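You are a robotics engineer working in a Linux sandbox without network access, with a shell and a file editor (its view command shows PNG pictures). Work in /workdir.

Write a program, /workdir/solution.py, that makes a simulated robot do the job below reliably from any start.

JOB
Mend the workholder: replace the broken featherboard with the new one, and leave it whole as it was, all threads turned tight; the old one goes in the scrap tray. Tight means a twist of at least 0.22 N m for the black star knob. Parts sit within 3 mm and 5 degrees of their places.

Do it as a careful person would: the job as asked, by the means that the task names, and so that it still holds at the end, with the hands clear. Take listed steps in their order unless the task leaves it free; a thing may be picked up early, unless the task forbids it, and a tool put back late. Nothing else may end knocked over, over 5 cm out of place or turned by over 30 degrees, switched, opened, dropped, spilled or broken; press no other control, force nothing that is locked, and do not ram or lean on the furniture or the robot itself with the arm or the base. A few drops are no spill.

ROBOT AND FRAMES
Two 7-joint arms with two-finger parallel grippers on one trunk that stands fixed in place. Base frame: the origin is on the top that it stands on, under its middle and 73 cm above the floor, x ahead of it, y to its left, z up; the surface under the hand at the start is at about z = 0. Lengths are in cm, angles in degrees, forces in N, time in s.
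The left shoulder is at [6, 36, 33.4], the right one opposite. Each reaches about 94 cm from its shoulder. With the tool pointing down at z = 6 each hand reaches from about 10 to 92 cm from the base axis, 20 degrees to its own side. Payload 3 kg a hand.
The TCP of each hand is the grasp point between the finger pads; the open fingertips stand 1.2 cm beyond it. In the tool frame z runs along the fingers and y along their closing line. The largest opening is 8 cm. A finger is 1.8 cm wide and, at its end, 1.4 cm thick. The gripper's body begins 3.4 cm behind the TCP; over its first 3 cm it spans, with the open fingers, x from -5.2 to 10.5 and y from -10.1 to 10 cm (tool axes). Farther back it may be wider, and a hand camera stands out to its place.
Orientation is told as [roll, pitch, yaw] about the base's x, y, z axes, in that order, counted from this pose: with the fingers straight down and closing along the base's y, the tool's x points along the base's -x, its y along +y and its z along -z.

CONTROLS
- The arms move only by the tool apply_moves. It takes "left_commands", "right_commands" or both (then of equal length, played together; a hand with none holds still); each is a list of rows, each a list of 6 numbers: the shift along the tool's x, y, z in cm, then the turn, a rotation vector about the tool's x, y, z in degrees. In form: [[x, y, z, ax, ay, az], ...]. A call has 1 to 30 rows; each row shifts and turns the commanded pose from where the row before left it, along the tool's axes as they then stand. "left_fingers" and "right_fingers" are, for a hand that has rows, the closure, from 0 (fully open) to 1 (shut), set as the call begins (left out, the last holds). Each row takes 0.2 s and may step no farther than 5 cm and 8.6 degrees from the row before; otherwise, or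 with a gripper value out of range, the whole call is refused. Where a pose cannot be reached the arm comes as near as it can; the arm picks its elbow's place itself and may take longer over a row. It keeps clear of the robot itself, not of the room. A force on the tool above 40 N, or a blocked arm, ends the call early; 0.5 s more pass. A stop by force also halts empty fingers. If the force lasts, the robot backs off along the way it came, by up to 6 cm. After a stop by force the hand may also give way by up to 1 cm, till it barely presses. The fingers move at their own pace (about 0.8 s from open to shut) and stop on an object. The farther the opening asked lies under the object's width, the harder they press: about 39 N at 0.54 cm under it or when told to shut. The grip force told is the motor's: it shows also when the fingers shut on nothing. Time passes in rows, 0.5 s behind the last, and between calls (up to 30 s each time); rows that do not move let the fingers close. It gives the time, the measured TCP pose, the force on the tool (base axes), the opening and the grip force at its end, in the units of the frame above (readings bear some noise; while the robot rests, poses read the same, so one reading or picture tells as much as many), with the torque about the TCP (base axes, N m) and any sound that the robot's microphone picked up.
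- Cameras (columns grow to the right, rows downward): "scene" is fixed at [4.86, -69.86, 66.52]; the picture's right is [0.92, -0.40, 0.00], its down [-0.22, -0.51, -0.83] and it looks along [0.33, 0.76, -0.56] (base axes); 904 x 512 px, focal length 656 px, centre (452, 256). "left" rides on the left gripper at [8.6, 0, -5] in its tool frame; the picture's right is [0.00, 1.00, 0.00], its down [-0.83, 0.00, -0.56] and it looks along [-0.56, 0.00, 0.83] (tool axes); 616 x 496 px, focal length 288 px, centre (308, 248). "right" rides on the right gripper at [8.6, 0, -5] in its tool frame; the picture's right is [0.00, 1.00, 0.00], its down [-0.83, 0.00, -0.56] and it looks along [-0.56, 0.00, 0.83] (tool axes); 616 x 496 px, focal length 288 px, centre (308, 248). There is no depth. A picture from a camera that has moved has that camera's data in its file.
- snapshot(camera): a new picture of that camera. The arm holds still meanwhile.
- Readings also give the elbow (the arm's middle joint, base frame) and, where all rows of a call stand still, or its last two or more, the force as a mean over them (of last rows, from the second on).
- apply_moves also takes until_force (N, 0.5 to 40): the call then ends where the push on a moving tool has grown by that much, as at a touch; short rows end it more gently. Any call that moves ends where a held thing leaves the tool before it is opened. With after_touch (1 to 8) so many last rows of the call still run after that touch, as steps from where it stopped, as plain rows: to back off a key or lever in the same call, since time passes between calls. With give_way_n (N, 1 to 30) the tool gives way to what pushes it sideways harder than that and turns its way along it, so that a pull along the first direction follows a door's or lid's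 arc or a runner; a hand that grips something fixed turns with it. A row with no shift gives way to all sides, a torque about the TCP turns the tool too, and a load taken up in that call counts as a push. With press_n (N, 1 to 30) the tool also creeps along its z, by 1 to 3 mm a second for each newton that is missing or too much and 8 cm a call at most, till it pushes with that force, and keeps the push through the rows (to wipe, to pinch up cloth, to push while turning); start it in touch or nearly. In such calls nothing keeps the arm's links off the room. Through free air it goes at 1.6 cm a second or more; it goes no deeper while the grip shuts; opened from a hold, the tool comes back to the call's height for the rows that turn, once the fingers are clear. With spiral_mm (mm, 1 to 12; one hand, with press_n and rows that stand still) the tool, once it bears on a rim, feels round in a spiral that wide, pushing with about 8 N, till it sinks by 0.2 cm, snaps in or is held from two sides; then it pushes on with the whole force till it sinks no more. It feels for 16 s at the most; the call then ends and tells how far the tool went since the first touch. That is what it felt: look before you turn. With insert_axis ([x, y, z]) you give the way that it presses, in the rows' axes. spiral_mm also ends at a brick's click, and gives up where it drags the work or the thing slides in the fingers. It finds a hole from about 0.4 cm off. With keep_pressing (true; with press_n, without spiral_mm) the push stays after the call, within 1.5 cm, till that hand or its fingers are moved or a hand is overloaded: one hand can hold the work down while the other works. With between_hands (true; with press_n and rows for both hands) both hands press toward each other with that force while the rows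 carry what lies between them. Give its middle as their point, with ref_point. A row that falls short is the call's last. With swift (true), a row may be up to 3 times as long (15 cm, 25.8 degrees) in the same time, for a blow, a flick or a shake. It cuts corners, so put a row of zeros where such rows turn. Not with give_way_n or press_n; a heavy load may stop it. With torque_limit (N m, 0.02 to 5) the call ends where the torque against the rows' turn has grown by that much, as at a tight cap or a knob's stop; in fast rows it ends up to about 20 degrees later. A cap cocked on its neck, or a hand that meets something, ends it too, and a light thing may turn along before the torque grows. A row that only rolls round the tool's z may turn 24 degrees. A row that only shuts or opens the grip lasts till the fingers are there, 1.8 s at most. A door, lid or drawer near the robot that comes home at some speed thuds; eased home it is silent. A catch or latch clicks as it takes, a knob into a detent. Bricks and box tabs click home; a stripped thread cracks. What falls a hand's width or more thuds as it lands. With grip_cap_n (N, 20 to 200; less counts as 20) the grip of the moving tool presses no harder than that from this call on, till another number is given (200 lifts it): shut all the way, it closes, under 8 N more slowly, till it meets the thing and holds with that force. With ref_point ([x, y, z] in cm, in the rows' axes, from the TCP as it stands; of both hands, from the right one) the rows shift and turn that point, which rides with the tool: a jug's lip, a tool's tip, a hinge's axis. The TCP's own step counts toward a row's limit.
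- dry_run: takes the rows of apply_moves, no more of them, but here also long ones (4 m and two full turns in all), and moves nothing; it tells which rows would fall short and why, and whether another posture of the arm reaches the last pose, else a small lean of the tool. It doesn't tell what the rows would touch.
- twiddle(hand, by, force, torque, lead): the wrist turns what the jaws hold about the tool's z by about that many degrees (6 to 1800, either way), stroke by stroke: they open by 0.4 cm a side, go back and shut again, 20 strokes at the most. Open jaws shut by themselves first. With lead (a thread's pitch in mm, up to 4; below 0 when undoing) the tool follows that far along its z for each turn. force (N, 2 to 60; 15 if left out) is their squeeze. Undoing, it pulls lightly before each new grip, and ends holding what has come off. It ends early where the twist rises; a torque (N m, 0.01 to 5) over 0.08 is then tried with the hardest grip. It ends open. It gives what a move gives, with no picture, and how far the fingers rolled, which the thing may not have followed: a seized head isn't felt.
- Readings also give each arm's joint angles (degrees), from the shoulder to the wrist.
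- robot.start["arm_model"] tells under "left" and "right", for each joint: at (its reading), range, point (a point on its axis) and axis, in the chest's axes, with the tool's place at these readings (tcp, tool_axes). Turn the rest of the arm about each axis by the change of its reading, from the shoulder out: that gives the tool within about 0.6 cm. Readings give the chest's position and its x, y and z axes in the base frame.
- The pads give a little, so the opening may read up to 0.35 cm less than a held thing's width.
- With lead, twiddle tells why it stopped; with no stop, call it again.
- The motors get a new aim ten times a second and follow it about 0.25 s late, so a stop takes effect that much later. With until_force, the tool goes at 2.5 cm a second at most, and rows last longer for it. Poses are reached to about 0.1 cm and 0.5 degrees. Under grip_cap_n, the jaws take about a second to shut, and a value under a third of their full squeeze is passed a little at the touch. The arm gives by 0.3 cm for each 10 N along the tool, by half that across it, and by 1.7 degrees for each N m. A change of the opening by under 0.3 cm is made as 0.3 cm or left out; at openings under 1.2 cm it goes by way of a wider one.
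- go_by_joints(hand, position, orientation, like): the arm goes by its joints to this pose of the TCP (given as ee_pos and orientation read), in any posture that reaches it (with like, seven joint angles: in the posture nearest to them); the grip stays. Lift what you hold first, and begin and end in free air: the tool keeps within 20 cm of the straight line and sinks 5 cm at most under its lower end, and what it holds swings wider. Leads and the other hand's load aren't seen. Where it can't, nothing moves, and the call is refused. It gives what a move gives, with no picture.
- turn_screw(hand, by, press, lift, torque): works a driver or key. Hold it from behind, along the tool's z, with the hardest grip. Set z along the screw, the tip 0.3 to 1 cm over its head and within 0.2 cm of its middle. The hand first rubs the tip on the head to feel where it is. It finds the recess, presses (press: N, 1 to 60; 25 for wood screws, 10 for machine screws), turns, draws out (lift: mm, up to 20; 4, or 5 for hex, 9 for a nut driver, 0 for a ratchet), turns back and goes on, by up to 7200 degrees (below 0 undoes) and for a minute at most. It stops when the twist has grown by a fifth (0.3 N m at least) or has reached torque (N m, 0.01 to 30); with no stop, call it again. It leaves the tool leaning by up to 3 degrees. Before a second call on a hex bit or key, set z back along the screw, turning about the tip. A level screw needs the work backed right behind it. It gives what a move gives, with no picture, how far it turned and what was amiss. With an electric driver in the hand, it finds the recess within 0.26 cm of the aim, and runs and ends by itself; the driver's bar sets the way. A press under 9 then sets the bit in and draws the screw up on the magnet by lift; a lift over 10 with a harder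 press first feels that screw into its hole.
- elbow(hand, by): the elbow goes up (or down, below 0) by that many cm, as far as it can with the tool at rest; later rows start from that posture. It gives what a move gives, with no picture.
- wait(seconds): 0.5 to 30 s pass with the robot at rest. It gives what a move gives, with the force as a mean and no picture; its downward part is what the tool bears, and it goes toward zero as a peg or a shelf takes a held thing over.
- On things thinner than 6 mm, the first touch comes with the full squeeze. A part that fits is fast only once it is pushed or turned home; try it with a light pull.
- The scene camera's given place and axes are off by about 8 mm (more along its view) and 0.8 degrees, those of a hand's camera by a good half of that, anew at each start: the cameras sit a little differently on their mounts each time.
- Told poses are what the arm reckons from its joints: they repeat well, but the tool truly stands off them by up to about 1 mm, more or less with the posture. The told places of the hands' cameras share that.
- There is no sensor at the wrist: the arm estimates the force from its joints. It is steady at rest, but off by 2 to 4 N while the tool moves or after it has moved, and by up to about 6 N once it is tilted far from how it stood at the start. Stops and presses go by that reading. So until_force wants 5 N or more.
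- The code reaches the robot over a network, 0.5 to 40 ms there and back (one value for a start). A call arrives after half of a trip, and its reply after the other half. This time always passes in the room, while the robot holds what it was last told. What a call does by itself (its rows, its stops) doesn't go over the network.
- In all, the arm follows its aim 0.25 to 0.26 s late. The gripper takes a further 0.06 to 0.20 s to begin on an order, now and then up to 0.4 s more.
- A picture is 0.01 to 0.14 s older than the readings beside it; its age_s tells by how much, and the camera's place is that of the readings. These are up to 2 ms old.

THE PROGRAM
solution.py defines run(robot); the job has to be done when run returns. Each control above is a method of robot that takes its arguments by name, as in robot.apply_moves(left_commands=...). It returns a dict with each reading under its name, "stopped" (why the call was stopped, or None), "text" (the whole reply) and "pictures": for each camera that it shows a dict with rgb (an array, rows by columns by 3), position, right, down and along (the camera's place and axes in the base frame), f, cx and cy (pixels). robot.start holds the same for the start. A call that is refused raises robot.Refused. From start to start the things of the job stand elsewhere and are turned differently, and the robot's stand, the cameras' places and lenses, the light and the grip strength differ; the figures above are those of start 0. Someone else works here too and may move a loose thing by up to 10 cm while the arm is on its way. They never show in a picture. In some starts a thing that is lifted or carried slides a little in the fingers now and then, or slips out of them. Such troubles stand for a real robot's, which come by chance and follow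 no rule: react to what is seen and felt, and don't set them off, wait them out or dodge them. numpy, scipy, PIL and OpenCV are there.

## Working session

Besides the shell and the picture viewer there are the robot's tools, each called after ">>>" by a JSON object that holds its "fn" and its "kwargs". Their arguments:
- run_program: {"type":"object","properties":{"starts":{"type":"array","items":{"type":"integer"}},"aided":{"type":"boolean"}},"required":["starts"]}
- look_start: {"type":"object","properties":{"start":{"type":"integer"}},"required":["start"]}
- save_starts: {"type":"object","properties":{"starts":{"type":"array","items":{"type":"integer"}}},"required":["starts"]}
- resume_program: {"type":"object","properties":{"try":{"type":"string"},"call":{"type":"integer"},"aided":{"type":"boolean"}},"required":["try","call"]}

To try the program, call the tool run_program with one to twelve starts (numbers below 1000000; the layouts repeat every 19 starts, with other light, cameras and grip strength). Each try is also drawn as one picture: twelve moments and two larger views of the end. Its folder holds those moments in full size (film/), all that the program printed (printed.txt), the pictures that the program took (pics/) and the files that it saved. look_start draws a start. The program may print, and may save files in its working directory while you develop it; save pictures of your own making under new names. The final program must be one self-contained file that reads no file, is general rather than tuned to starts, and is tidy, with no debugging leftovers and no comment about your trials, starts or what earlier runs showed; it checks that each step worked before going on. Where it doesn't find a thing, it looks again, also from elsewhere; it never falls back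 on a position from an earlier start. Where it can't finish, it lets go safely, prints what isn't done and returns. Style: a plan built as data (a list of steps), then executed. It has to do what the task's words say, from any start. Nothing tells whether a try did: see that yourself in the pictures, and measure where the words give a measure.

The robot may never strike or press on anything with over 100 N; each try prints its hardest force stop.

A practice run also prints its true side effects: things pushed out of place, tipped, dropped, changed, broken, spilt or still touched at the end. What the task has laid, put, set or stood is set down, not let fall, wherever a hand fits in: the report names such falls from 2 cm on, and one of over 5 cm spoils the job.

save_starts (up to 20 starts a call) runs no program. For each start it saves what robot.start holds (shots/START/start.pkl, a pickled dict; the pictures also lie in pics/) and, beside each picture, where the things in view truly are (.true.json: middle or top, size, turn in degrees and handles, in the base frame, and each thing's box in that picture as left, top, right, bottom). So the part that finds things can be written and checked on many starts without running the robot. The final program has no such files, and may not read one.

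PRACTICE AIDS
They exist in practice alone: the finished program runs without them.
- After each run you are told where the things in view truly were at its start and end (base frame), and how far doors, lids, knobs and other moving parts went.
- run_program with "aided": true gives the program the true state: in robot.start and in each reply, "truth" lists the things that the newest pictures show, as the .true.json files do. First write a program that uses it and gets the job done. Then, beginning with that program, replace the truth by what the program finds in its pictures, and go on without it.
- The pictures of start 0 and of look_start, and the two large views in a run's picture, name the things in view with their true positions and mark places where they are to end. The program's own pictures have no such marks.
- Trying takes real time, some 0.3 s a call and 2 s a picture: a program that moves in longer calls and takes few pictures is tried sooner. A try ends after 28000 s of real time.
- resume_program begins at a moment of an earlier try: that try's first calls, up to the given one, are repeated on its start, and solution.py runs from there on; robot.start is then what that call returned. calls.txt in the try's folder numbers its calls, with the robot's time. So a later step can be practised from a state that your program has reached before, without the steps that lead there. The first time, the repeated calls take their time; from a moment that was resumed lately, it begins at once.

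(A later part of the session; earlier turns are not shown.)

```bash
cd /workdir; sed -n 1,300p dev/src/e_job.py
```

```text
# ---------------------------------------------------------------- doing the job

FOUND = 0.55     # the rating from which a thing counts as seen
STROKE = 240.0   # the turn of one stroke on a knob
TIGHT = 0.5      # N m asked for at the wrist, well above the least that counts as tight
ATTEMPTS = 8


class Job:
    """The steps of the plan, and the moves that they are made of."""

    def __init__(self, robot):
        self.robot = robot
        self.arms = [Arm(robot, side) for side in ("left", "right")]
        self.scene = Scene(self.arms)
        self.setbacks = 0   # how often the present step has failed

    # ---- moving about

    def move(self, arm, goal):
        stopped = arm.follow(self.scene.path(arm, goal))
        self.check_grip(arm)
        if stopped or not arm.settle():
            arm.balked.append(goal[:2, 3])
            raise Trouble(f"the {arm.side} hand did not arrive")

    def rest(self, arm):
        if np.linalg.norm(step_between(arm.aim, arm.lookout())) > 3:
            if arm.aim[2, 3] < 30:
                self.move(arm, arm.tool_at(45, arm.home_bearing, 34, 0))
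            self.move(arm, arm.lookout())
        if arm.twisted:
            arm.untwist()

    def travel(self, arm, goal):
        """Takes a hand through free air, with the other one out of the way."""
        for other in self.arms:
            if other is not arm:
                self.rest(other)
        self.move(arm, goal)
        arm.raise_elbow()

    def steer(self, arm, goal, stride=2.0):
        """Goes straight to a pose where nothing is expected to be in the way."""
        stopped = arm.glide(goal, stride)
        self.check_grip(arm)
        if stopped:
            raise Trouble(f"the {arm.side} hand was stopped")

    def feel(self, arm, goal, stride, force):
        """Goes straight to a pose, ready to stop at a touch; tells whether there was one."""
        stopped = arm.glide(goal, stride, until_force=force)
        self.check_grip(arm)
        return bool(stopped)

    def lift(self, arm):
        self.steer(arm, hovering(arm.aim), 1.2 if arm.part else 2.5)

    def check_grip(self, arm):
        """Notes a part that has left the fingers as lying right under them."""
        part = arm.part
        if part and ("left the tool" in (arm.reply["stopped"] or "") or arm.opening < arm.pinch - 0.8):
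            frame = arm.tool @ arm.grasp
            frame = pose(*frame[:2, 3], 0, heading(frame[:, 0]))
            ground = Ground(self.scene.blocks(), frame[:3, 3], 15)
            part.frame, arm.part = shifted(frame, z=ground.lift_for(part.kind.shape.points(frame))), None
            raise Trouble(f"the {part.name} left the fingers")

    # ---- looking

    def view_of(self, arm, thing, wish):
        """A view of a thing from near the wished pose, or None if the arm can get none."""
        viewpoint = self.scene.viewpoint(arm, thing, wish)[1]
        if viewpoint is None:
            return None
        self.travel(arm, viewpoint)
        return arm.look(self.scene.blocks(thing))

    @staticmethod
    def over(arm, thing, height, turn=0.0):
        """The pose of a hand right over a thing, turned from the middle of its range."""
        radius, bearing = arm.joint_like(pose(*thing.middle) @ DOWN)[:2]
        return arm.tool_at(radius, bearing, height, MIDDLE_ROLL + turn)

    def find_on_studs(self, views, part, height):
        """The part's best pose on its studs, and its rating; near the given height it is taken to be there."""
        seat, spin = self.scene.seat(part), span(30, 5) * (part.kind is KNOB)
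        guesses = around(seat, [0], [0], np.arange(0, STUD_TOP - seat[2, 3] + 0.2, 0.2), [0], [0], np.unique(spin))
        tilt = 3 * (part.kind.size > 5)
        frame, score = search(views, part.kind, guesses, (0.12, 0.12, 0.12, 0, 0, spin.max() / 10),
                              (0.1, 0.1, 0.5, tilt, tilt, 1 + spin.max() / 10))
        if abs(frame[2, 3] - height) < 0.5:
            frame = pose(*seat[:2, 3], height, heading((frame if part.kind is KNOB else seat)[:, 0]))
        return frame, score * (apart(frame, seat) < 0.6)

    def sight(self, arm, thing, wish):
        """Looks at a thing from near the wished pose, and tells whether it is still where it was."""
        view, before = self.view_of(arm, thing, wish), thing.frame
        if view is None:
            raise Trouble(f"no view of the {thing.name}")
        if thing.on_studs:
            frame, score = self.find_on_studs([view], thing, before[2, 3])
        else:
            spin = (span(30, 5) if thing.kind is KNOB else span(3, 1.5)) * (thing.kind is not WASHER)
            guesses = around(before, span(1.2, 0.3), span(1.2, 0.3), [0], [0], [0], np.unique(spin))
            swing = 5 * (thing.kind is not WASHER)
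            frame, score = search([view], thing.kind, guesses, (0.2, 0.2, 0, 0, 0, swing / 2.5), (1, 1, 0, 0, 0, swing))
            moved, better = lying_about([view], thing.kind, before[:3, 3], 13, self.scene.twins(thing))
            if better > score + 0.07 and apart(moved, frame) > 0.5:
                frame, score = moved, better
        if score < FOUND:
            self.hunt(thing)
            return False
        thing.frame = frame
        return apart(frame, before) < 2 and abs(frame[2, 3] - before[2, 3]) < 0.3

    def look_round(self, part, radius):
        """Looks from three sides for a part that may lie anyhow; tells whether it was found."""
        def wishes(arm):
            return [self.over(arm, part, 24, turn) @ pose(5) for turn in (-100, 0, 100)]

        arm = min(self.arms, key=lambda arm: 5 * (not arm.calibrated) + self.scene.viewpoint(
            arm, part, wishes(arm)[1])[0])
        self.attune(arm)
        part.on_studs = False
        views = [view for view in (self.view_of(arm, part, wish) for wish in wishes(arm)) if view]
        if not views:
            return False
        ground = Ground(self.scene.blocks(part), part.middle, radius + part.kind.size)
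        frame, score = fallen(views, part.kind, ground, part.middle, radius, self.scene.twins(part))
        if apart(part.frame, self.scene.plate.frame) < radius + 10:
            threaded, as_good = self.find_on_studs(views, part, part.seat[2, 3])
            if as_good > max(score - 0.08, FOUND):
                frame, score, part.on_studs = threaded, as_good, True
        if score > FOUND:
            part.frame = frame
        return score > FOUND

    def hunt(self, thing):
        """Looks for a thing that is not at its place: round about first, then all over the table."""
        if not isinstance(thing, Part):
            self.survey([thing])
        elif not self.look_round(thing, 15):
            self.survey([thing], thing.kind.rests)
            if not self.look_round(thing, 6):
                raise Trouble(f"the {thing.name} is not found")

    def survey(self, things=None, rests=(np.eye(4),)):
        """Finds things from high above, from more and more places."""
        scene = self.scene
        missing = list(things or (scene.plate, scene.leaflet, scene.tray, scene.parts["new featherboard"]))
        views = []
        for swing, roll, tilt in ((0, 0, 22), (35, 0, 22), (0, 70, 5), (0, -70, 5), (0, 0, 0), (35, -70, 5)):
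            for arm in [arm for arm in self.arms if arm.part] or self.arms:
                self.travel(arm, arm.lookout(swing, roll, tilt))
                views.append(arm.look())
            for thing in list(missing):
                for view in views:
                    view.veil(view.own + scene.blocks(thing))
                found = [lying_about([view], thing.kind, np.array([40.0, 0, 0]), 85, scene.twins(thing), rests)
                         for view in views[-2:]]
                frames = np.array([frame for frame, _ in found])
                scores = rating(views, thing.kind, frames, 0.8) * [score > FOUND for _, score in found]
                if scores.max() > 0.65:
                    scene.locate(thing, frames[scores.argmax()])
                    missing.remove(thing)
                elif thing is scene.plate:
                    break
            if not missing:
                return
        if missing != [scene.leaflet]:
            raise Trouble(f"the {missing[0].name} is nowhere to be seen")

    def calibrate(self, arm, thing):
        """Measures how the camera sits on the hand, and with that the thing, from views all round it."""
        whole = thing is self.scene.plate and self.scene.in_place(self.scene.parts["orange featherboard"])
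        kind = ASSEMBLY if whole else thing.kind
        views, alone = [], []
        for turn, aside in ((90, 7), (90, -7), (0, 0), (-90, -7), (-90, 7)):
            view = self.view_of(arm, thing, self.over(arm, thing, 19, turn) @ pose(-2, aside))
            if view:
                guesses = around(thing.frame, span(2, 0.5), span(2, 0.5), span(1.8, 0.6), [0], [0], [0])
                frame, score = search([view], kind, guesses, (0.3, 0.3, 0.4, 0.6, 0.6, 1.5), (1, 1, 1, 1, 1, 2), False)
                if score > FOUND:
                    views.append(view)
                    alone.append(frame)
        if len(views) < 4:
            raise Trouble(f"too few good views of the {thing.name}")
        frame = thing.frame @ twists(np.mean([step_between(thing.frame, one) for one in alone], 0) * (1, 1, 0, 0, 0, 1))
        mount = twists(np.mean([step_between(view.camera, frame @ inverse(one) @ view.camera)
                                for view, one in zip(views, alone)], 0))
        for view in views:
            view.camera = view.camera @ mount
        for reaches in ((8, 6, 4, 3, 2), (2, 2, 2)):
            self.scene.locate(thing, frame)
            for view in views:
                view.veil(view.own + self.scene.blocks(thing))
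            frame, correction = refine(views, kind.shape, frame, (1, 1, 0, 0, 0, 3), reaches,
                                       (0.6, 0.6, 1, 0.7, 0.7, 0.7))
            mount = mount @ correction
        if min(edge_match([view], kind, frame[None])[0] for view in views) < FOUND:
            raise Trouble(f"the views of the {thing.name} do not agree")
        self.scene.locate(thing, frame)
        arm.mount, arm.calibrated = arm.mount @ mount, True
        if thing is self.scene.plate:
            self.scene.measurer = arm

    def remeasure(self, arm, view):
        """Corrects the workholder's place by a view that shows enough of it."""
        plate = self.scene.plate
        if view and view.share_seen(PLATE, plate.frame) > 0.15:
            self.scene.locate(plate, refine([view], PLATE.shape, plate.frame, (0.2, 0.2, 0, 0, 0, 0.3), (5, 3, 2, 2))[0])
            self.scene.measurer = arm

    def attune(self, arm, for_studs=False):
        """Makes an arm ready for fine work, by the workholder or else by a long part in its reach."""
        scene = self.scene
        if not arm.calibrated:
            things = [scene.plate] + [part for part in scene.parts.values()
                                      if not part.on_studs and part.kind.size > 5 and lean(part.frame) < LEVEL]
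            thing = min(things, key=lambda thing: max(abs(arm.joint_like(thing.frame @ DOWN)[0] - 46), 22))
            if thing is not scene.plate:
                view = self.view_of(arm, thing, self.over(arm, thing, 30))
                frame, score = lying_about([view], thing.kind, thing.frame[:3, 3], 13) if view else (None, 0)
                thing.frame = frame if score > FOUND else thing.frame
            self.calibrate(arm, thing)
        if for_studs and arm is not scene.measurer:
            self.remeasure(arm, self.view_of(arm, scene.plate, self.over(arm, scene.plate, 17)))

    def look_in_hand(self, arm):
        """Measures how the held part sits in the fingers, and the workholder if that lies below."""
        view, kind = arm.look(with_part=False), arm.part.kind
        camera, view.camera = view.camera, inverse(view.tool) @ view.camera
        best = (0.0, None)
        for slide, swing in ((1.25, 9 * (kind.size > 5)), (3.0, 45)):
            guesses = around(arm.grasp, span(slide, 0.25), [0], np.arange(-0.5, slide, 0.25), [0], span(swing, 3), [0])
            tilt = min(swing, 1)
            grasp, score = search([view], kind, guesses, (0.15, 0.05, 0.15, 0.5 * tilt, 2 * tilt, 0.5),
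                                  (0.5, 0.1, 0.5, tilt, 4 * tilt, 1), coloured=False)
            best = (score, grasp) if score > best[0] + 0.08 else best
            if best[0] > 0.62:
                break
        if best[0] < 0.45:
            raise Trouble(f"the {arm.part.name} does not sit in the fingers as it should")
        arm.grasp, view.camera = best[1], camera
        if apart(view.tool, self.scene.plate.frame) < 8:
            self.remeasure(arm, view.veil(arm.in_the_way(view.tool) + self.scene.blocks(self.scene.plate)))

    # ---- taking and putting

    def approach(self, part, target):
        """Puts open fingers round a part, ready for the way to its target; gives the arm and any stopover."""
        for _ in range(5):
            hold, stopover = self.scene.route(part, target)
            if hold is None:
                raise Trouble(f"no way to take the {part.name} to the {target}")
            arm = hold.arm
            if arm.twisted:
                self.rest(arm)
            self.attune(arm, part.on_studs or (target == "studs" and not stopover))
            if lean(part.frame) > LEVEL or self.sight(arm, part, hovering(part.frame @ inverse(hold.grasp))):
                break
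        else:
            raise Trouble(f"the {part.name} is not where it was")
        tool = part.frame @ inverse(hold.grasp)
        if part.on_studs:
            tool[2, 3] = max(tool[2, 3], LOWEST_OVER_STUDS)
        points = part.kind.shape.points(inverse(tool) @ part.frame)
        near = tool @ pose(z=min(points[np.abs(points[:, 0]) < 1.5, 2].min() - 2.0, -0.5))
        arm.fingers(part.width(hold.grasp) + 1.7)
        self.travel(arm, hovering(near))
        self.steer(arm, near, 1.5)
        if self.feel(arm, tool, 0.4, 9) and np.linalg.norm((arm.tool - tool)[:3, 3]) > 0.35:
            raise Trouble(f"something is in the way of the {part.name}")
        return arm, stopover

    @staticmethod
    def grip(arm, part):
        width = part.width(inverse(arm.aim) @ part.frame)
        arm.fingers(0)
        arm.pinch = arm.opening
        if not width - 0.6 < arm.pinch < width + 0.4:
            raise Trouble(f"the fingers did not get the {part.name}")

    def take(self, part, target):
        """Picks a part up for the way to its target; gives the arm and any stopover."""
        arm, stopover = self.approach(part, target)
        if part.on_studs and part.kind is KNOB:
            self.unscrew(arm, part)
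        else:
            self.grip(arm, part)
        from_studs, part.on_studs = part.on_studs, False
        arm.part, arm.grasp = part, inverse(arm.tool) @ part.frame
        if from_studs and self.feel(arm, hovering(arm.aim), 0.5, 25):
            raise Trouble(f"the {part.name} does not come off the studs")
        if not from_studs:
            self.lift(arm)
        return arm, stopover
```

```bash
cd /workdir; sed -n 301,600p dev/src/e_job.py
```

```text
    def let_go(self, arm, gap=1.2):
        part, arm.part = arm.part, None
        part.frame = arm.tool @ arm.grasp
        arm.fingers(arm.opening + gap)
        self.lift(arm)

    def bring_over(self, arm, target, places):
        """Carries the held part to above the best of the places, and looks how it is held; gives that place."""
        for measured in (False, True):
            place = self.scene.berth(arm, arm.part, arm.grasp, target, places)[1]
            if place is None:
                raise Trouble(f"the {arm.part.name} cannot go to the {target} as it is held")
            if not measured or np.linalg.norm(step_between(hovering(place @ inverse(arm.grasp)), arm.aim)) > 6:
                self.travel(arm, hovering(place @ inverse(arm.grasp)))
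            if not measured:
                plate = self.scene.plate.frame
                self.look_in_hand(arm)
                drift = self.scene.plate.frame @ inverse(plate) if target == "studs" else np.eye(4)
                places = by_cost((cost + np.abs(frame - place).sum(), drift @ frame) for cost, frame in places)
        return place

    def set_down(self, arm, target, places):
        """Lowers the held part on to one of the places till it touches, and lets go."""
        part = arm.part
        place = self.bring_over(arm, target, places)
        tool = place @ inverse(arm.grasp)
        self.steer(arm, hovering(tool))
        self.steer(arm, shifted(tool, z=3.5), 1.5)
        blocked = self.feel(arm, shifted(tool, z=0.8), 0.5, 9) and arm.tool[2, 3] > tool[2, 3] + 1.1
        if blocked or not self.feel(arm, shifted(tool, z=-1.0), 0.2, 6):
            self.scene.clutter.append(block(circle(3, *place[:2, 3], 8), 0, 9))
            raise Trouble(f"the {part.name} did not come to rest where it should")
        self.let_go(arm, 0.7 if target == "tray" else 1.2)
        part.frame = place
        if LEVEL < lean(place) < 180 - LEVEL:
            self.hunt(part)

    def slide_on(self, arm):
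        """Lowers the held part over the studs; a knob only on to the stud's tip."""
        part = arm.part
        place = self.bring_over(arm, "studs", self.scene.places(part, "studs"))
        seat = place @ inverse(arm.grasp)
        tip = shifted(seat, z=STUD_TOP - place[2, 3])
        self.steer(arm, hovering(tip))
        self.steer(arm, shifted(tip, z=0.9), 0.8)
        drift = 0.7 * (arm.aim - arm.tool)[:2, 3]
        self.feel(arm, shifted(tip, *drift, 0.4), 0.2, 8)
        self.feel(arm, shifted(arm.aim, z=-1.2), 0.15, 8)
        sunk = tip[2, 3] - arm.tool[2, 3]
        if (sunk < -0.05 or self.setbacks % 2) if part.kind is KNOB else sunk < 0.5:
            arm.press(8, spiral_mm=4)
            self.check_grip(arm)
        if part.kind is KNOB:
            return
        if arm.tool[2, 3] > tip[2, 3] - 0.5:
            raise Trouble(f"the {part.name} did not go over the studs")
        depth = max(seat[2, 3] - 0.2, LOWEST_OVER_STUDS)
        if arm.tool[2, 3] > depth + 0.3:
            self.feel(arm, shifted(arm.aim, z=depth - arm.aim[2, 3]), 0.4, 14)
        if arm.tool[2, 3] > max(seat[2, 3] + 0.8, 5.1):
            arm.press(10, give_way_n=3)

    # ---- the knobs

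    def wind(self, arm, knob, yaw, per_row=24.0, threaded=True, press=None, **options):
        """Turns the hand about the knob's stud, following its thread; gives why it stopped."""
        start, count = arm.aim, max(int(np.ceil(abs(yaw) / per_row - 1e-6)), 1)
        axis = self.scene.seat(knob)[:3, 3]
        lead = PITCH / 360 * threaded
        path = [turned(start, axis, turn, turn * lead) for turn in np.linspace(0, yaw, count + 1)[1:]]
        stopped = arm.press(press, path) if press else arm.follow(path, **options)
        if threaded:
            done = yaw if not stopped else yaw / 2 + wrapped(heading(arm.tool[:, 0]) - heading(start[:, 0]) - yaw / 2)
            knob.frame = turned(knob.frame, axis, done, done * lead)
        return stopped

    @staticmethod
    def turn_left(arm, way):
        """The yaw that is left to the end of a stroke, anticlockwise (way 1) or clockwise (way -1)."""
        return arm.sense * (MIDDLE_ROLL - arm.read("joint angles")[6]) + way * STROKE / 2

    def regrip(self, arm, knob, way):
        """Lets go of a knob on its stud, turns back, and takes it again across its flats."""
        arm.fingers(5.2)
        yaw = heading(-arm.aim[:, 0])
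        yaw += wrapped(heading(knob.frame[:, 0]) - yaw, 60)
        back = -way * 60 * np.floor(-way * self.turn_left(arm, -way) / 60 + 0.4)
        centred = pose(*knob.frame[:3, 3], yaw) @ pose(z=knob.hold) @ DOWN
        if arm.follow(line_to(arm.aim, centred, 1.0) + line_to(centred, centred @ pose(yaw=-back / 2), 1.0, 24)
                      + line_to(centred @ pose(yaw=-back / 2), centred @ pose(yaw=-back), 1.0, 24)):
            raise Trouble(f"the hand is not free round the {knob.name}")
        self.grip(arm, knob)
        knob.frame = pose(*knob.frame[:3, 3], heading(arm.aim[:, 0]))

    def on_thread(self, arm):
        """Pulls lightly at the held knob, and tells whether the thread holds it."""
        start, height = arm.aim, arm.tool[2, 3]
        if self.feel(arm, shifted(start, z=0.7), 0.15, 8) and arm.tool[2, 3] < height + 0.3:
            arm.glide(start)
            return True
        return False

    def unscrew(self, arm, knob):
        for _ in range(16):
            self.regrip(arm, knob, 1)
            if self.wind(arm, knob, self.turn_left(arm, 1)):
                raise Trouble(f"the {knob.name} is stuck")
            if knob.frame[2, 3] > STUD_TOP - 0.45:
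                grasp = inverse(arm.tool) @ knob.frame
                if not self.on_thread(arm):
                    knob.frame = arm.tool @ grasp
                    return
        raise Trouble(f"the {knob.name} does not come off")

    def start_thread(self, arm, knob):
        """Turns the held knob back on the stud's tip, then on till the thread has taken it."""
        self.wind(arm, knob, self.turn_left(arm, 1), 8, threaded=False)
        self.wind(arm, knob, self.turn_left(arm, -1), 8, threaded=False, press=5)
        self.check_grip(arm)
        if not self.on_thread(arm):
            raise Trouble(f"the thread did not take the {knob.name}")
        knob.frame = pose(*self.scene.seat(knob)[:2, 3], STUD_TOP - 0.22, heading((arm.tool @ arm.grasp)[:, 0]))
        arm.part, knob.on_studs = None, True

    def screw_down(self, arm, knob):
        """Runs a started knob down its stud till it bears on the washer."""
        for _ in range(16):
            self.regrip(arm, knob, -1)
            near = knob.frame[2, 3] < knob.seat[2, 3] + 0.3 or self.setbacks
            if self.wind(arm, knob, self.turn_left(arm, -1), 10 if near else 24, torque_limit=0.35 if near else 0.6):
                return
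            knob.frame[2, 3] = max(knob.frame[2, 3], knob.seat[2, 3])
        raise Trouble(f"the {knob.name} does not come to bear")

    def twist_tight(self, arm, knob):
        for _ in range(4):
            self.regrip(arm, knob, -1)
            stopped = arm.call("twiddle", by=480, force=30, lead=10 * PITCH, torque=TIGHT)
            if "rose to the torque" in stopped:
                arm.fingers(5.2)
                self.lift(arm)
                return
            knob.frame = pose(*knob.frame[:2, 3], max(arm.tool[2, 3] - knob.hold, knob.seat[2, 3]),
                              heading(arm.tool[:, 0]))
        raise Trouble(f"the {knob.name} does not get tight")

    # ---- the steps

    def measure_workholder(self):
        scene = self.scene
        holds = [scene.holds(part, part.frame, True) for part in scene.parts.values() if part.on_studs]
        costs = [sum(min([hold.cost for hold in some if hold.arm is arm], default=NO_WAY) for some in holds)
                 for arm in self.arms]
        self.calibrate(self.arms[int(np.argmin(costs))], scene.plate)
        scene.reserve([part for part in scene.parts.values() if part.on_studs and part.kind is not OLD_BOARD])

    def carry(self, part, target):
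        """Gets a part into a hand that can take it to its target, by way of the table if need be; gives the arm."""
        for _ in range(6):
            for arm in self.arms:
                if arm.part is part:
                    return arm
            arm, stopover = self.take(part, target)
            if stopover:
                self.set_down(arm, "table", stopover)
        raise Trouble(f"the {part.name} does not get to the {target}")

    def put_aside(self, part):
        self.set_down(self.carry(part, "table"), "table", self.scene.places(part, "table"))

    def scrap(self, part):
        scene = self.scene
        if any(arm.part for arm in self.arms) or not scene.in_tray(part):
            arm = self.carry(part, "tray")
            self.sight(arm, scene.tray, pose(*scene.tray.frame[:2, 3], 18, heading(scene.tray.frame[:, 0])) @ DOWN)
            self.set_down(arm, "tray", scene.places(part, "tray"))
        arm = min(self.arms, key=lambda arm: 20 * (not arm.calibrated) + apart(arm.aim, part.frame))
        if not self.sight(arm, part, self.over(arm, part, 18)):
            self.sight(arm, scene.tray, self.over(arm, scene.tray, 18))
        if not scene.in_tray(part):
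            raise Trouble(f"the {part.name} is not in the tray")

    def fit(self, part):
        if not self.scene.in_place(part):
            arm = self.carry(part, "studs")
            self.slide_on(arm)
            self.let_go(arm)
            part.frame, part.on_studs = self.scene.seat(part), True
            self.sight(arm, part, arm.aim)
        if not self.scene.in_place(part):
            raise Trouble(f"the {part.name} is not in its place")

    def screw_on(self, knob):
        if knob.on_studs:
            arm = self.approach(knob, "studs")[0]
        else:
            arm = self.carry(knob, "studs")
            self.slide_on(arm)
            self.start_thread(arm, knob)
        self.screw_down(arm, knob)
        self.twist_tight(arm, knob)
        knob.frame = self.scene.seat(knob)
        self.sight(arm, knob, arm.aim)
        if not self.scene.in_place(knob):
            raise Trouble(f"the {knob.name} is not in its place")

    def empty_hands(self):
        for arm in self.arms:
            if arm.part and self.setbacks < 3:
                self.set_down(arm, "table", self.scene.places(arm.part, "table"))
            elif arm.part:
                self.feel(arm, shifted(arm.aim, z=-arm.aim[2, 3]), 0.5, 8)
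                self.let_go(arm)

    def withdraw(self):
        for arm in self.arms:
            self.rest(arm)

    def recover(self, part=None):
        """Brings the hands up into free air, and finds out what has become of the part."""
        for arm in self.arms:
            if arm.aim[2, 3] > HOVER - 0.5:
                continue
            if not arm.part:
                arm.fingers(arm.opening + 1.2)
                self.lift(arm)
            elif self.feel(arm, hovering(arm.aim), 0.4, 25):
                self.let_go(arm)
        holder = next((arm for arm in self.arms if arm.part), None)
        if part and holder and self.setbacks % 3 == 0:
            self.empty_hands()
        elif part and not holder:
            for arm in self.arms:
                if arm.twisted:
                    self.rest(arm)
            self.hunt(part)

    def attempt(self, action, *names):
        """Does a step, trying again after trouble; gives the last trouble if it never worked."""
        parts = [self.scene.parts[name] for name in names]
        for self.setbacks in range(ATTEMPTS):
            try:
                if self.setbacks:
                    self.recover(*parts)
                getattr(self, action)(*parts)
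                return None
            except (Trouble, self.robot.Refused) as error:
                trouble = error
        return trouble


PLAN = [
    ("survey",),
    ("measure_workholder",),
    ("put_aside", "rear knob"),
    ("put_aside", "front knob"),
    ("put_aside", "rear washer"),
    ("put_aside", "front washer"),
    ("put_aside", "orange featherboard"),
    ("put_aside", "spacer"),
    ("scrap", "broken featherboard"),
    ("fit", "new featherboard"),
    ("fit", "spacer"),
    ("fit", "orange featherboard"),
    ("fit", "front washer"),
    ("fit", "rear washer"),
    ("screw_on", "front knob"),
    ("screw_on", "rear knob"),
    ("withdraw",),
]


def run(robot):
    job = Job(robot)
    for number, step in enumerate(PLAN):
        trouble = job.attempt(*step)
        if trouble:
            job.attempt("empty_hands")
            job.attempt("withdraw")
            print(f"Stopped: {trouble}. Not done:", "; ".join(" ".join(rest) for rest in PLAN[number:]))
            return
    print("The workholder is mended.")
```

```bash
cd /workdir; cat dev/src/b_vision.py; cat dev/harness.py; cat dev/ov.sh dev/lg.sh dev/ed.py
```

```text
# ---------------------------------------------------------------- vision

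DIRECTIONS = 8
SLACKS = np.array([0, 1, 2, 4, 7, 12])   # pixels by which an edge may be off
COARSE = 4                               # pixels in a cell of the depth map


class View:
    """A picture made ready for matching, with the place of its camera."""

    def __init__(self, picture, camera):
        self.camera = camera
        self.focal = picture["f"]
        self.centre = np.array([picture["cx"], picture["cy"]]) - 0.5
        rgb = picture["rgb"].astype(np.float32)
        self.height, self.width = rgb.shape[:2]
        self.image = cv2.GaussianBlur(rgb, (0, 0), 0.7)
        self.edges = self.edge_maps(np.log(rgb + 25))
        tones = np.log(cv2.GaussianBlur(rgb, (0, 0), 1.5) + 4)
        light = tones.mean(2)
        small = cv2.resize(light * 45, None, fx=0.25, fy=0.25, interpolation=cv2.INTER_AREA)
        around = cv2.resize(cv2.medianBlur(small.astype(np.uint8), 41), light.shape[::-1]) / 45
        self.tones = (tones[..., 0] - tones[..., 1], tones[..., 2] - tones[..., 1], light - around)
        self.tints = {}
        self.veil([])

    @staticmethod
    def edge_maps(image):
        """How clearly an edge of each direction runs within each slack of each pixel."""
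        y, x = np.mgrid[-6:7, -6:7].astype(np.float32)
        slopes = []
        for angle in np.arange(DIRECTIONS) * np.pi / DIRECTIONS:
            along = x * np.cos(angle) + y * np.sin(angle)
            across = y * np.cos(angle) - x * np.sin(angle)
            kernel = across * np.exp(-0.5 * (across ** 2 + (along / 2.2) ** 2))
            slope = cv2.filter2D(image, -1, (kernel / (kernel * across).sum()).astype(np.float32))
            slopes.append(np.sqrt((slope ** 2).sum(2)))
        slopes = np.array(slopes)
        strength = np.maximum(slopes - np.roll(slopes, DIRECTIONS // 2, 0), 0) ** 2
        maps = (255 * strength / (strength + 0.03 ** 2)).astype(np.uint8)
        discs = [cv2.getStructuringElement(cv2.MORPH_ELLIPSE, (2 * r + 1, 2 * r + 1)) for r in SLACKS]
        return np.array([[cv2.blur(cv2.dilate(m, disc), (r | 1, r | 1)) for m in maps]
                         for r, disc in zip(SLACKS, discs)])

    def tint(self, kind):
        """How well each pixel has the colour of a kind, from 0 to 1."""
        if kind not in self.tints:
            fit = 1.0
            for tone, (low, high), soft in zip(self.tones, (kind.red, kind.blue, kind.light), (0.1, 0.15, 0.4)):
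                fit = fit * np.clip(1 - np.maximum(low - tone, tone - high) / soft, 0, 1)
            self.tints[kind] = fit.astype(np.float32)
        return self.tints[kind]

    def veil(self, blocks):
        """Notes how far the camera sees before one of these blocks is in the way."""
        rows, columns = np.mgrid[0:self.height:COARSE, 0:self.width:COARSE] + (COARSE - 1) / 2
        rays = np.dstack([(columns - self.centre[0]) / self.focal,
                          (rows - self.centre[1]) / self.focal, np.ones(rows.shape)])
        depth = first_hit(rays, blocks_at(inverse(self.camera), blocks))
        self.depth = cv2.erode(depth.astype(np.float32), np.ones((3, 3), np.uint8))
        return self

    def pixels(self, x, y, z):
        """Column, row and visibility of points in the camera's axes."""
        scale = self.focal / np.maximum(z, 0.5)
        column, row = x * scale + self.centre[0], y * scale + self.centre[1]
        inside = (z > 0.5) & (column > 3) & (column < self.width - 4) & (row > 3) & (row < self.height - 4)
        column, row = np.where(inside, column, 0), np.where(inside, row, 0)
        cell = self.depth[row.astype(int) // COARSE, column.astype(int) // COARSE]
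        return column, row, inside & (z < cell + 0.3 + 0.04 * z)

    def project(self, poses, features):
        """Camera coordinates of each feature's point at each pose, and whether it faces the camera."""
        frames = (inverse(self.camera) @ poses).astype(np.float32)
        turn, shift = frames[:, :3, :3], frames[:, :3, 3:]
        points = features[:, 0].astype(np.float32)
        eye = -(turn * shift).sum(1)
        facing = False
        for normals in features[:, len(features[0]) // 2:].transpose(1, 0, 2):
            facing = facing | (eye @ normals.T > (normals * points).sum(1))
        return (turn @ points.T + shift).transpose(1, 0, 2), turn, facing

    def tint_sums(self, kind, poses):
        place, _, facing = self.project(poses, kind.shape.skin)
        column, row, seen = self.pixels(*place)
        seen &= facing
        fit = self.tint(kind)[(row + 0.5).astype(int), (column + 0.5).astype(int)]
        return np.array([(fit * seen).sum(1), seen.sum(1)])

    def edge_sums(self, edges, poses, slack):
        (x, y, z), turn, facing = self.project(poses, edges)
        column, row, seen = self.pixels(x, y, z)
        seen &= facing
        dx, dy, dz = (turn @ edges[:, 1].T.astype(np.float32)).transpose(1, 0, 2)
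        angle = np.arctan2(dy * z - y * dz, dx * z - x * dz)
        direction = np.rint(angle * (DIRECTIONS / np.pi)).astype(int) % DIRECTIONS
        wanted = slack * self.focal / max(float(np.median(z[:, 0])), 3.0)
        maps = self.edges[np.abs(SLACKS - wanted).argmin()]
        fit = maps[direction, (row + 0.5).astype(int), (column + 0.5).astype(int)]
        return np.array([(fit * seen).sum(1) / 255, seen.sum(1), facing.sum(1)])

    def share_seen(self, kind, frame):
        _, seen, facing = self.edge_sums(kind.shape.edges, frame[None], 0)[:, 0]
        return seen / max(facing, 1)

    def matches(self, edges, frame, reach):
        """The edges in view, each with the miss in pixels to the edge that the picture has near it.

        Gives their points in the camera's axes, the change of each miss with that
        point, the misses and their weights.
        """
        place, turn, facing = self.project(frame[None], edges)
        place = place[:, 0].T.astype(float)
        column, row, seen = self.pixels(*place.T)
        seen &= facing[0]
        place, pixel = place[seen], np.c_[column, row][seen]
        if not len(place):
            return place, place, np.zeros(0), np.zeros(0)
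        way = edges[seen, 1] @ turn[0].T
        along = unit(way[:, :2] * place[:, 2:] - place[:, :2] * way[:, 2:] + 1e-9)
        across = along[:, ::-1] * (1, -1)
        offsets = np.arange(-reach - 1, reach + 1.1, 0.5)
        profile = 0
        for side in (-1.5, 0, 1.5):
            line = (pixel + side * along)[:, None] + offsets[:, None] * across[:, None]
            profile = profile + cv2.remap(self.image, line.astype(np.float32), None, cv2.INTER_LINEAR,
                                          borderMode=cv2.BORDER_REPLICATE) / 3
        slope = np.linalg.norm(profile[:, 2:] - profile[:, :-2], axis=2)
        before, here, after = slope[:, :-2], slope[:, 1:-1], slope[:, 2:]
        contrast = (here / (profile.mean((1, 2))[:, None] + 40)) ** 2
        clear = contrast / (contrast + 0.05 ** 2)
        worth = clear * (here >= before) * (here >= after) * np.exp(-(offsets[2:-2] / reach) ** 2)
        pick = np.arange(len(place)), worth.argmax(1)
        bend = np.minimum(before[pick] - 2 * here[pick] + after[pick], -1e-6)
        miss = offsets[2:-2][pick[1]] + 0.25 * np.clip((before[pick] - after[pick]) / bend, -1, 1)
        lever = np.c_[across, -(across * place[:, :2]).sum(1) / place[:, 2]] * self.focal / place[:, 2:]
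        return place, lever, miss, clear[pick] * (worth[pick] > 0)


def nudged(poses, steps):
    """Poses shifted along the outer axes and turned about their own origins."""
    moves = twists(steps)
    result = moves @ poses
    result[..., :3, 3] = poses[..., :3, 3] + moves[..., :3, 3]
    return result


def in_batches(function, poses):
    return np.concatenate([function(poses[i:i + 4000]) for i in range(0, len(poses), 4000)], axis=-1)


def tint_match(views, kind, poses):
    fit, seen = sum(in_batches(lambda some: view.tint_sums(kind, some), poses) for view in views)
    return fit / np.maximum(seen, 2)


def edge_match(views, kind, poses, slack=0.0, stride=1):
    """The share of a kind's edges that the views bear out; little counts of what is mostly hidden."""
    edges = kind.shape.edges[::stride]
    sums = [in_batches(lambda some: view.edge_sums(edges, some, slack), poses) for view in views]
    fit, seen, facing = sum(sums)
    return fit / np.maximum(seen, 0.55 * facing / len(views) + 1)


def rating(views, kind, poses, slack=0.0, stride=1, coloured=True):
    tint = tint_match(views, kind, poses) if coloured else 1.0
    return edge_match(views, kind, poses, slack, stride) * np.sqrt(np.minimum(tint / 0.8, 1))


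def refine(views, shape, frame, freedom, reaches=(4, 3, 2, 2), mount_freedom=None):
    """Fits a pose to the edges; with mount_freedom also the place of the camera on its hand.

    A freedom tells how far each of three shifts and three turns may be off.
    Gives the pose and the camera's correction, which the views have taken on.
    """
    limits = np.r_[freedom, np.zeros(6) if mount_freedom is None else mount_freedom] + 1e-5
    total, correction = np.zeros(12), np.eye(4)
    for reach in reaches:
        levers, misses, weights = [], [], []
        for view in views:
            place, lever, miss, weight = view.matches(shape.edges, frame, reach)
            outer = lever @ view.camera[:3, :3].T
            arm = placed(view.camera, place) - frame[:3, 3]
            levers.append(np.c_[outer, np.radians(np.cross(arm, outer)),
                                -lever, -np.radians(np.cross(place, lever))])
            misses.append(miss)
            weights.append(weight)
        levers, misses, weights = np.vstack(levers), np.concatenate(misses), np.concatenate(weights)
        step = np.zeros(12)
        for tolerance in (reach, reach / 2, reach / 3, reach / 4):
            trust = weights / (1 + ((misses - levers @ step) / tolerance) ** 2)
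            step = np.linalg.solve((levers.T * trust) @ levers + np.diag(limits ** -2),
                                   (levers.T * trust) @ misses - total / limits ** 2)
        total += step
        frame = nudged(frame, step[:6])
        if mount_freedom is not None:
            correction = correction @ twists(step[6:])
            for view in views:
                view.camera = view.camera @ twists(step[6:])
    return frame, correction


def best_distinct(poses, scores, size, cell, count):
    """The best poses, only one of each bunch."""
    order = np.argsort(-scores)[:30 * count]
    best = poses[order]
    keys = np.rint(np.c_[best[:, :3, 3], size * best[:, :3, 0], size * best[:, :3, 2]] / cell)
    first = np.sort(np.unique(keys, axis=0, return_index=True)[1])
    return best[first[:count]]


def search(views, kind, guesses, spread, freedom, coloured=True, reaches=(4, 3, 2, 2)):
    """The best pose within spread (three shifts, three turns) of any guess, and its rating."""
    spread, slack = np.array(spread, float), max(spread[:3])
    if coloured:
        tints = tint_match(views, kind, guesses)
        guesses = guesses[np.argsort(-tints)[:min(max((tints > 0.3).sum(), 1), 60000)]]
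    chance = np.random.default_rng(0)
    poses = guesses
    for count, stride in ((300, 3), (100, 2), (40, 1), (6, 1)):
        scores = rating(views, kind, poses, slack, stride, coloured)
        poses = best_distinct(poses, scores, kind.size, 2.5 * slack + 0.2, count)
        if count > 6:
            steps = chance.uniform(-1, 1, (len(poses), 30, 6)) * spread
            steps[:, 0] = 0
            poses = nudged(np.repeat(poses, 30, axis=0), steps.reshape(-1, 6))
            spread, slack = spread * 0.55, slack * 0.5
    poses = np.array([refine(views, kind.shape, frame, freedom, reaches)[0] for frame in poses])
    scores = rating(views, kind, poses, coloured=coloured)
    return poses[scores.argmax()], float(scores.max())


def around(frame, x, y, z, about_x, about_y, about_z):
    """The poses on a grid of shifts and turns round a pose."""
    steps = grid(x, y, z, about_x, about_y, about_z)
    return nudged(np.tile(frame, (len(steps), 1, 1)), steps)


def colour_near(views, kind, points):
    """How much of a kind's colour shows round each point; a hidden point counts for little."""
    total = np.zeros(len(points))
    for view in views:
        place = placed(inverse(view.camera), points).T
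        column, row, seen = view.pixels(*place)
        width = int(np.clip(kind.size * view.focal / np.median(np.abs(place[2])), 3, 151))
        near = cv2.blur(view.tint(kind), (width, width))[row.astype(int), column.astype(int)]
        total += near * np.where(seen, 1, 0.4 * (column > 0))
    return total


def lying_about(views, kind, centre, radius, but=(), rests=(np.eye(4),)):
    """The best pose of a thing that rests on the table within radius of centre, and its rating."""
    step = float(np.clip(radius / 20, 0.3, 0.25 + kind.size / 12))
    turn = min(np.degrees(1.6 * step / kind.size), 20.0)
    spots = disc(centre, radius, step, but)
    guesses = []
    for rest in rests:
        period = kind.period if abs(rest[2, 2]) > 0.99 else 360.0
        yaws = np.linspace(0, period, max(int(period / turn), 1), endpoint=False)
        colour = colour_near(views, kind, spots + (0, 0, placed(rest, kind.shape.skin[:, 0])[:, 2].mean()))
        best = np.argsort(-colour)[:600000 // len(yaws) // len(rests)]
        near = spots[best[colour[best] > 0.12]]
        frames = np.tile([pose(yaw=yaw) @ rest for yaw in yaws], (len(near), 1, 1, 1))
        frames[..., :3, 3] += near[:, None]
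        guesses.append(frames.reshape(-1, 4, 4))
    guesses = np.concatenate(guesses)
    if not len(guesses):
        return pose(*centre[:2]), 0.0
    spread = (0.6 * step, 0.6 * step, 0, 0, 0, 0.6 * turn)
    return search(views, kind, guesses, spread, (1, 1, 0, 0, 0, 5))


def fallen(views, kind, ground, centre, radius, but=()):
    """The best pose of a thing that lies or leans anyhow within radius of centre, and its rating."""
    step = 0.4 + kind.size / 16
    turn = min(np.degrees(2 * step / kind.size), 15.0)
    spots = disc(centre, radius, step, but)
    colour = colour_near(views, kind, spots + np.outer(ground.under(spots) + 1, (0, 0, 1)))
    spots = spots[np.argsort(-colour)[:int(150 + 30 * kind.size)]]
    points = kind.shape.edges[::len(kind.shape.edges) // 45, 0]
    leanings = grid((0, 7, -7, 15, -15, 25, -25), (0, 14, -14, 30, -30))
    guesses = []
    for roll in kind.rolls:
        leaning = np.array([pose(pitch=pitch, roll=roll + aside) for pitch, aside in leanings]) @ pose(*-kind.middle)
        for yaw in np.arange(0, 360, turn):
            frames = pose(yaw=yaw) @ leaning
            heights = ground.lift_for(placed_at_each(frames, points) + spots[:, None, None])
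            spot, way = np.nonzero(heights < heights.min(1, keepdims=True) + 0.05 + 0.03 * kind.size)
            frames = frames[way]
            frames[:, :3, 3] += np.c_[spots[spot, :2], heights[spot, way]]
            guesses.append(frames)
    spread = (0.6 * step, 0.6 * step, 0.2, 0.25 * turn, 0.25 * turn, 0.6 * turn)
    frame, score = search(views, kind, np.concatenate(guesses), spread, (1, 1, 1, 8, 8, 8), reaches=(6, 4, 3, 2, 2))
    level = pose(*frame[:2, 3], 0, heading(frame[:, 0]))
    level = shifted(level, z=ground.lift_for(placed(level, points * (0.8, 0.8, 1))))
    level = refine(views, kind.shape, level, (1, 1, 0, 0, 0, 5))[0]
    as_good = rating(views, kind, level[None])[0]
    return (level, float(as_good)) if as_good > score - 0.07 else (frame, score)


# ======== development harness (never in the final file)
import pickle as _pk, time as _tm, traceback as _tb
_log = open("log.txt", "w")
_n = [0, 0]
def _say(*a): print(*a, file=_log, flush=True)
def _r(x, d=2): return np.round(np.asarray(x, float), d).tolist()
def _fr(F): return None if F is None else (_r(F[:3, 3]), round(heading(F[:, 0]), 1), round(float(lean(F)), 1))
class _Proxy:
    def __init__(s, robot): s._r = robot; s.start = robot.start; s.Refused = robot.Refused; s.last = robot.start; s.truth = {}
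    def __getattr__(s, name):
        def f(**kw):
            try: r = getattr(s._r, name)(**kw)
            except s.Refused as e: _say("!! REFUSED", name, e); raise
            _n[0] += 1
            if name == "snapshot":
                h = kw["camera"]; p = dict(r["pictures"][h]); p["rgb"] = cv2.imencode(".png", p["rgb"])[1]
                d = {k: v for k, v in s.last.items() if k not in ("pictures", "arm_model")}; d["truth"] = r.get("truth", [])
                j = _JOB[0]; arm = next((a for a in j.arms if a.side == h), None)
                _pk.dump({"pic": p, "read": d, "hand": h, "mount": arm and arm.mount, "lens": arm and arm.lens, "held": arm and arm.part and (arm.part.name, arm.grasp),
                          "frames": {t.name: (t.frame, t.on_studs) for t in [j.scene.plate, j.scene.tray, j.scene.leaflet, *j.scene.parts.values()]}}, open("s%03d.pkl" % _n[1], "wb"))
                _say(f"    #{_n[0]} snap s{_n[1]:03d}"); _n[1] += 1
                for o in r.get("truth", []):
                    if "centre" in o:
                        key = (o["name"], *o["centre"], o["yaw"], o["tilt"])
                        if key not in s.truth: s.truth[key] = 1; _say("      T", *key)
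                return r
            h = kw.get("hand") or ("left" if "left_commands" in kw else "right")
            if h + "_ee_pos" in r:
                s.last = r
                o = {k.replace(h + "_", ""): (len(v) if "commands" in k else _r(v)) for k, v in kw.items() if k not in ("hand", "insert_axis")}
                _say(f"    #{_n[0]} {name[:7]} {h[0]} {o} t{r['clock']}", r[h + "_ee_pos"], r[h + "_orientation"], "F", r[h + "_wrist_force"], "Mz", r[h + "_moment"][2], "w", r[h + "_grip_width"], "q", _r(r[h + "_joint angles"], 0), ("STOP " + r["stopped"][:200]) if r["stopped"] else "")
                x = [l for l in r["text"].split("\n") if not l.startswith(("left_", "right_", "chest", "clock", "left joints", "right joints", "truth")) and l != r["stopped"] and l.strip() and l not in s.truth]
                for l in x:
                    if l.startswith("stops so"): s.truth[l] = 1
                if x: _say("      X", [l[:200] for l in x[:5]])
            return r
        return f
_JOB = [None]
def _trace(cls, name, show=lambda s, a, r: ""):
    orig = getattr(cls, name)
    def f(s, *a, **k):
        lab = name + " " + " ".join(x.name if isinstance(x, Thing) else x.side if isinstance(x, Arm) else x if isinstance(x, str) else "" for x in a)
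        t = _tm.process_time()
        if name == "attempt": _JOB[0] = s; _say("==", lab, "call", _n[0])
        try: r = orig(s, *a, **k)
        except Trouble as e:
            if not getattr(e, "told", 0): e.told = 1; _say("!! TROUBLE in", lab, ":", e)
            raise
        if name != "attempt" and show: _say("  >", lab, show(s, a, r), "cpu %.1f" % (_tm.process_time() - t))
        return r
    setattr(cls, name, f)
_search = search
def search(views, kind, *a, **k):
    r = _search(views, kind, *a, **k); _say("      search", _fr(r[0]), round(r[1], 2)); return r
_trace(Job, "attempt")
_trace(Job, "survey", lambda s, a, r: [(t.name, _fr(t.frame)) for t in (s.scene.plate, s.scene.leaflet, s.scene.tray, s.scene.parts["new featherboard"])])
_trace(Job, "calibrate", lambda s, a, r: (_fr(a[1].frame), _r(step_between(np.eye(4), a[0].mount))))
_trace(Job, "sight", lambda s, a, r: (r, _fr(a[1].frame)))
_trace(Job, "hunt", lambda s, a, r: _fr(a[0].frame))
_trace(Job, "look_in_hand", lambda s, a, r: (_r(a[0].grasp[:3, 3]), _r(step_between(DOWN, a[0].grasp)[3:], 1), round(float(lean(DOWN @ a[0].grasp)), 1)))
_trace(Scene, "route", lambda s, a, r: (r[0] and (r[0].arm.side, round(r[0].cost, 1), _fr(inverse(r[0].grasp) @ DOWN)), r[1] and _fr(r[1][0][1])))
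_trace(Job, "remeasure", lambda s, a, r: _fr(s.scene.plate.frame))
_trace(Job, "look_round", lambda s, a, r: (r, a[0].on_studs, _fr(a[0].frame)))
for _m in ("take", "set_down", "slide_on", "unscrew", "start_thread", "screw_down", "twist_tight", "put_aside", "scrap", "fit", "screw_on", "measure_workholder", "recover", "withdraw", "empty_hands"):
    _trace(Job, _m, None)
_run = run
def run(robot):
    try: _run(_Proxy(robot))
    except Exception:
        _say(_tb.format_exc()); print(_tb.format_exc()[-600:])
    _say("END")
#!/bin/bash
# ov.sh RUNNUMBER : troubles of every start
for d in /workdir/runs/$1_start*; do echo "--- ${d##*/} $(grep -E '^ +#' $d/log.txt | tail -1 | grep -oE '#[0-9]+')"; awk '/^ +#[0-9]+/ {c=$1} /^==/ {s=$3" "$4" "$5} /!!|Traceback|Error/ {sub(/!! TROUBLE in /,""); print "  " c, "[" s "]", $0}' $d/log.txt | sed 's/featherboard/fb/g' | cut -c1-170 | head -${N:-8}; done
#!/bin/bash
# lg.sh RUN FROM TO : compact log between call numbers
awk -v a=$2 -v b=$3 '{ if (match($0,/^ +#[0-9]+/)) { n=substr($0,RSTART,RLENGTH); gsub(/[ #]/,"",n); c=n+0 } if (c>=a && c<=b) print }' /workdir/runs/$1/log.txt | sed -E "s/^ +//; s/apply_m //; s/'commands': //; s/[{}',]//g; s/\.0([] ])/\1/g; s/ q \[[^]]*\]/${Q:+&}/; s/STOP stopped in row ([0-9]+) \([a-z]+ hand\):/STOP r\1/; s/the force on the tool changed by as much.*/touch/; s/until_force/uf/; s/ cpu [0-9.]+//; s/ Mz -?0\.[0-2][0-9]?//; s/featherboard/fb/g" | cut -c1-${W:-170}
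def sub(f,a,b,n=1):
    s=open('/workdir/dev/src/'+f).read(); assert s.count(a)>=1,(f,a); assert n==0 or s.count(a)==n,(f,a,s.count(a)); open('/workdir/dev/src/'+f,'w').write(s.replace(a,b))
def cut(f,a,b,new):
    s=open('/workdir/dev/src/'+f).read(); assert s.count(a)==1,(f,a,s.count(a)); i=s.index(a); j=s.index(b,i+1) if b else len(s); open('/workdir/dev/src/'+f,'w').write(s[:i]+new+s[j:])
A,B,C,D,E='a_geometry.py','b_vision.py','c_arm.py','d_scene.py','e_job.py'
```

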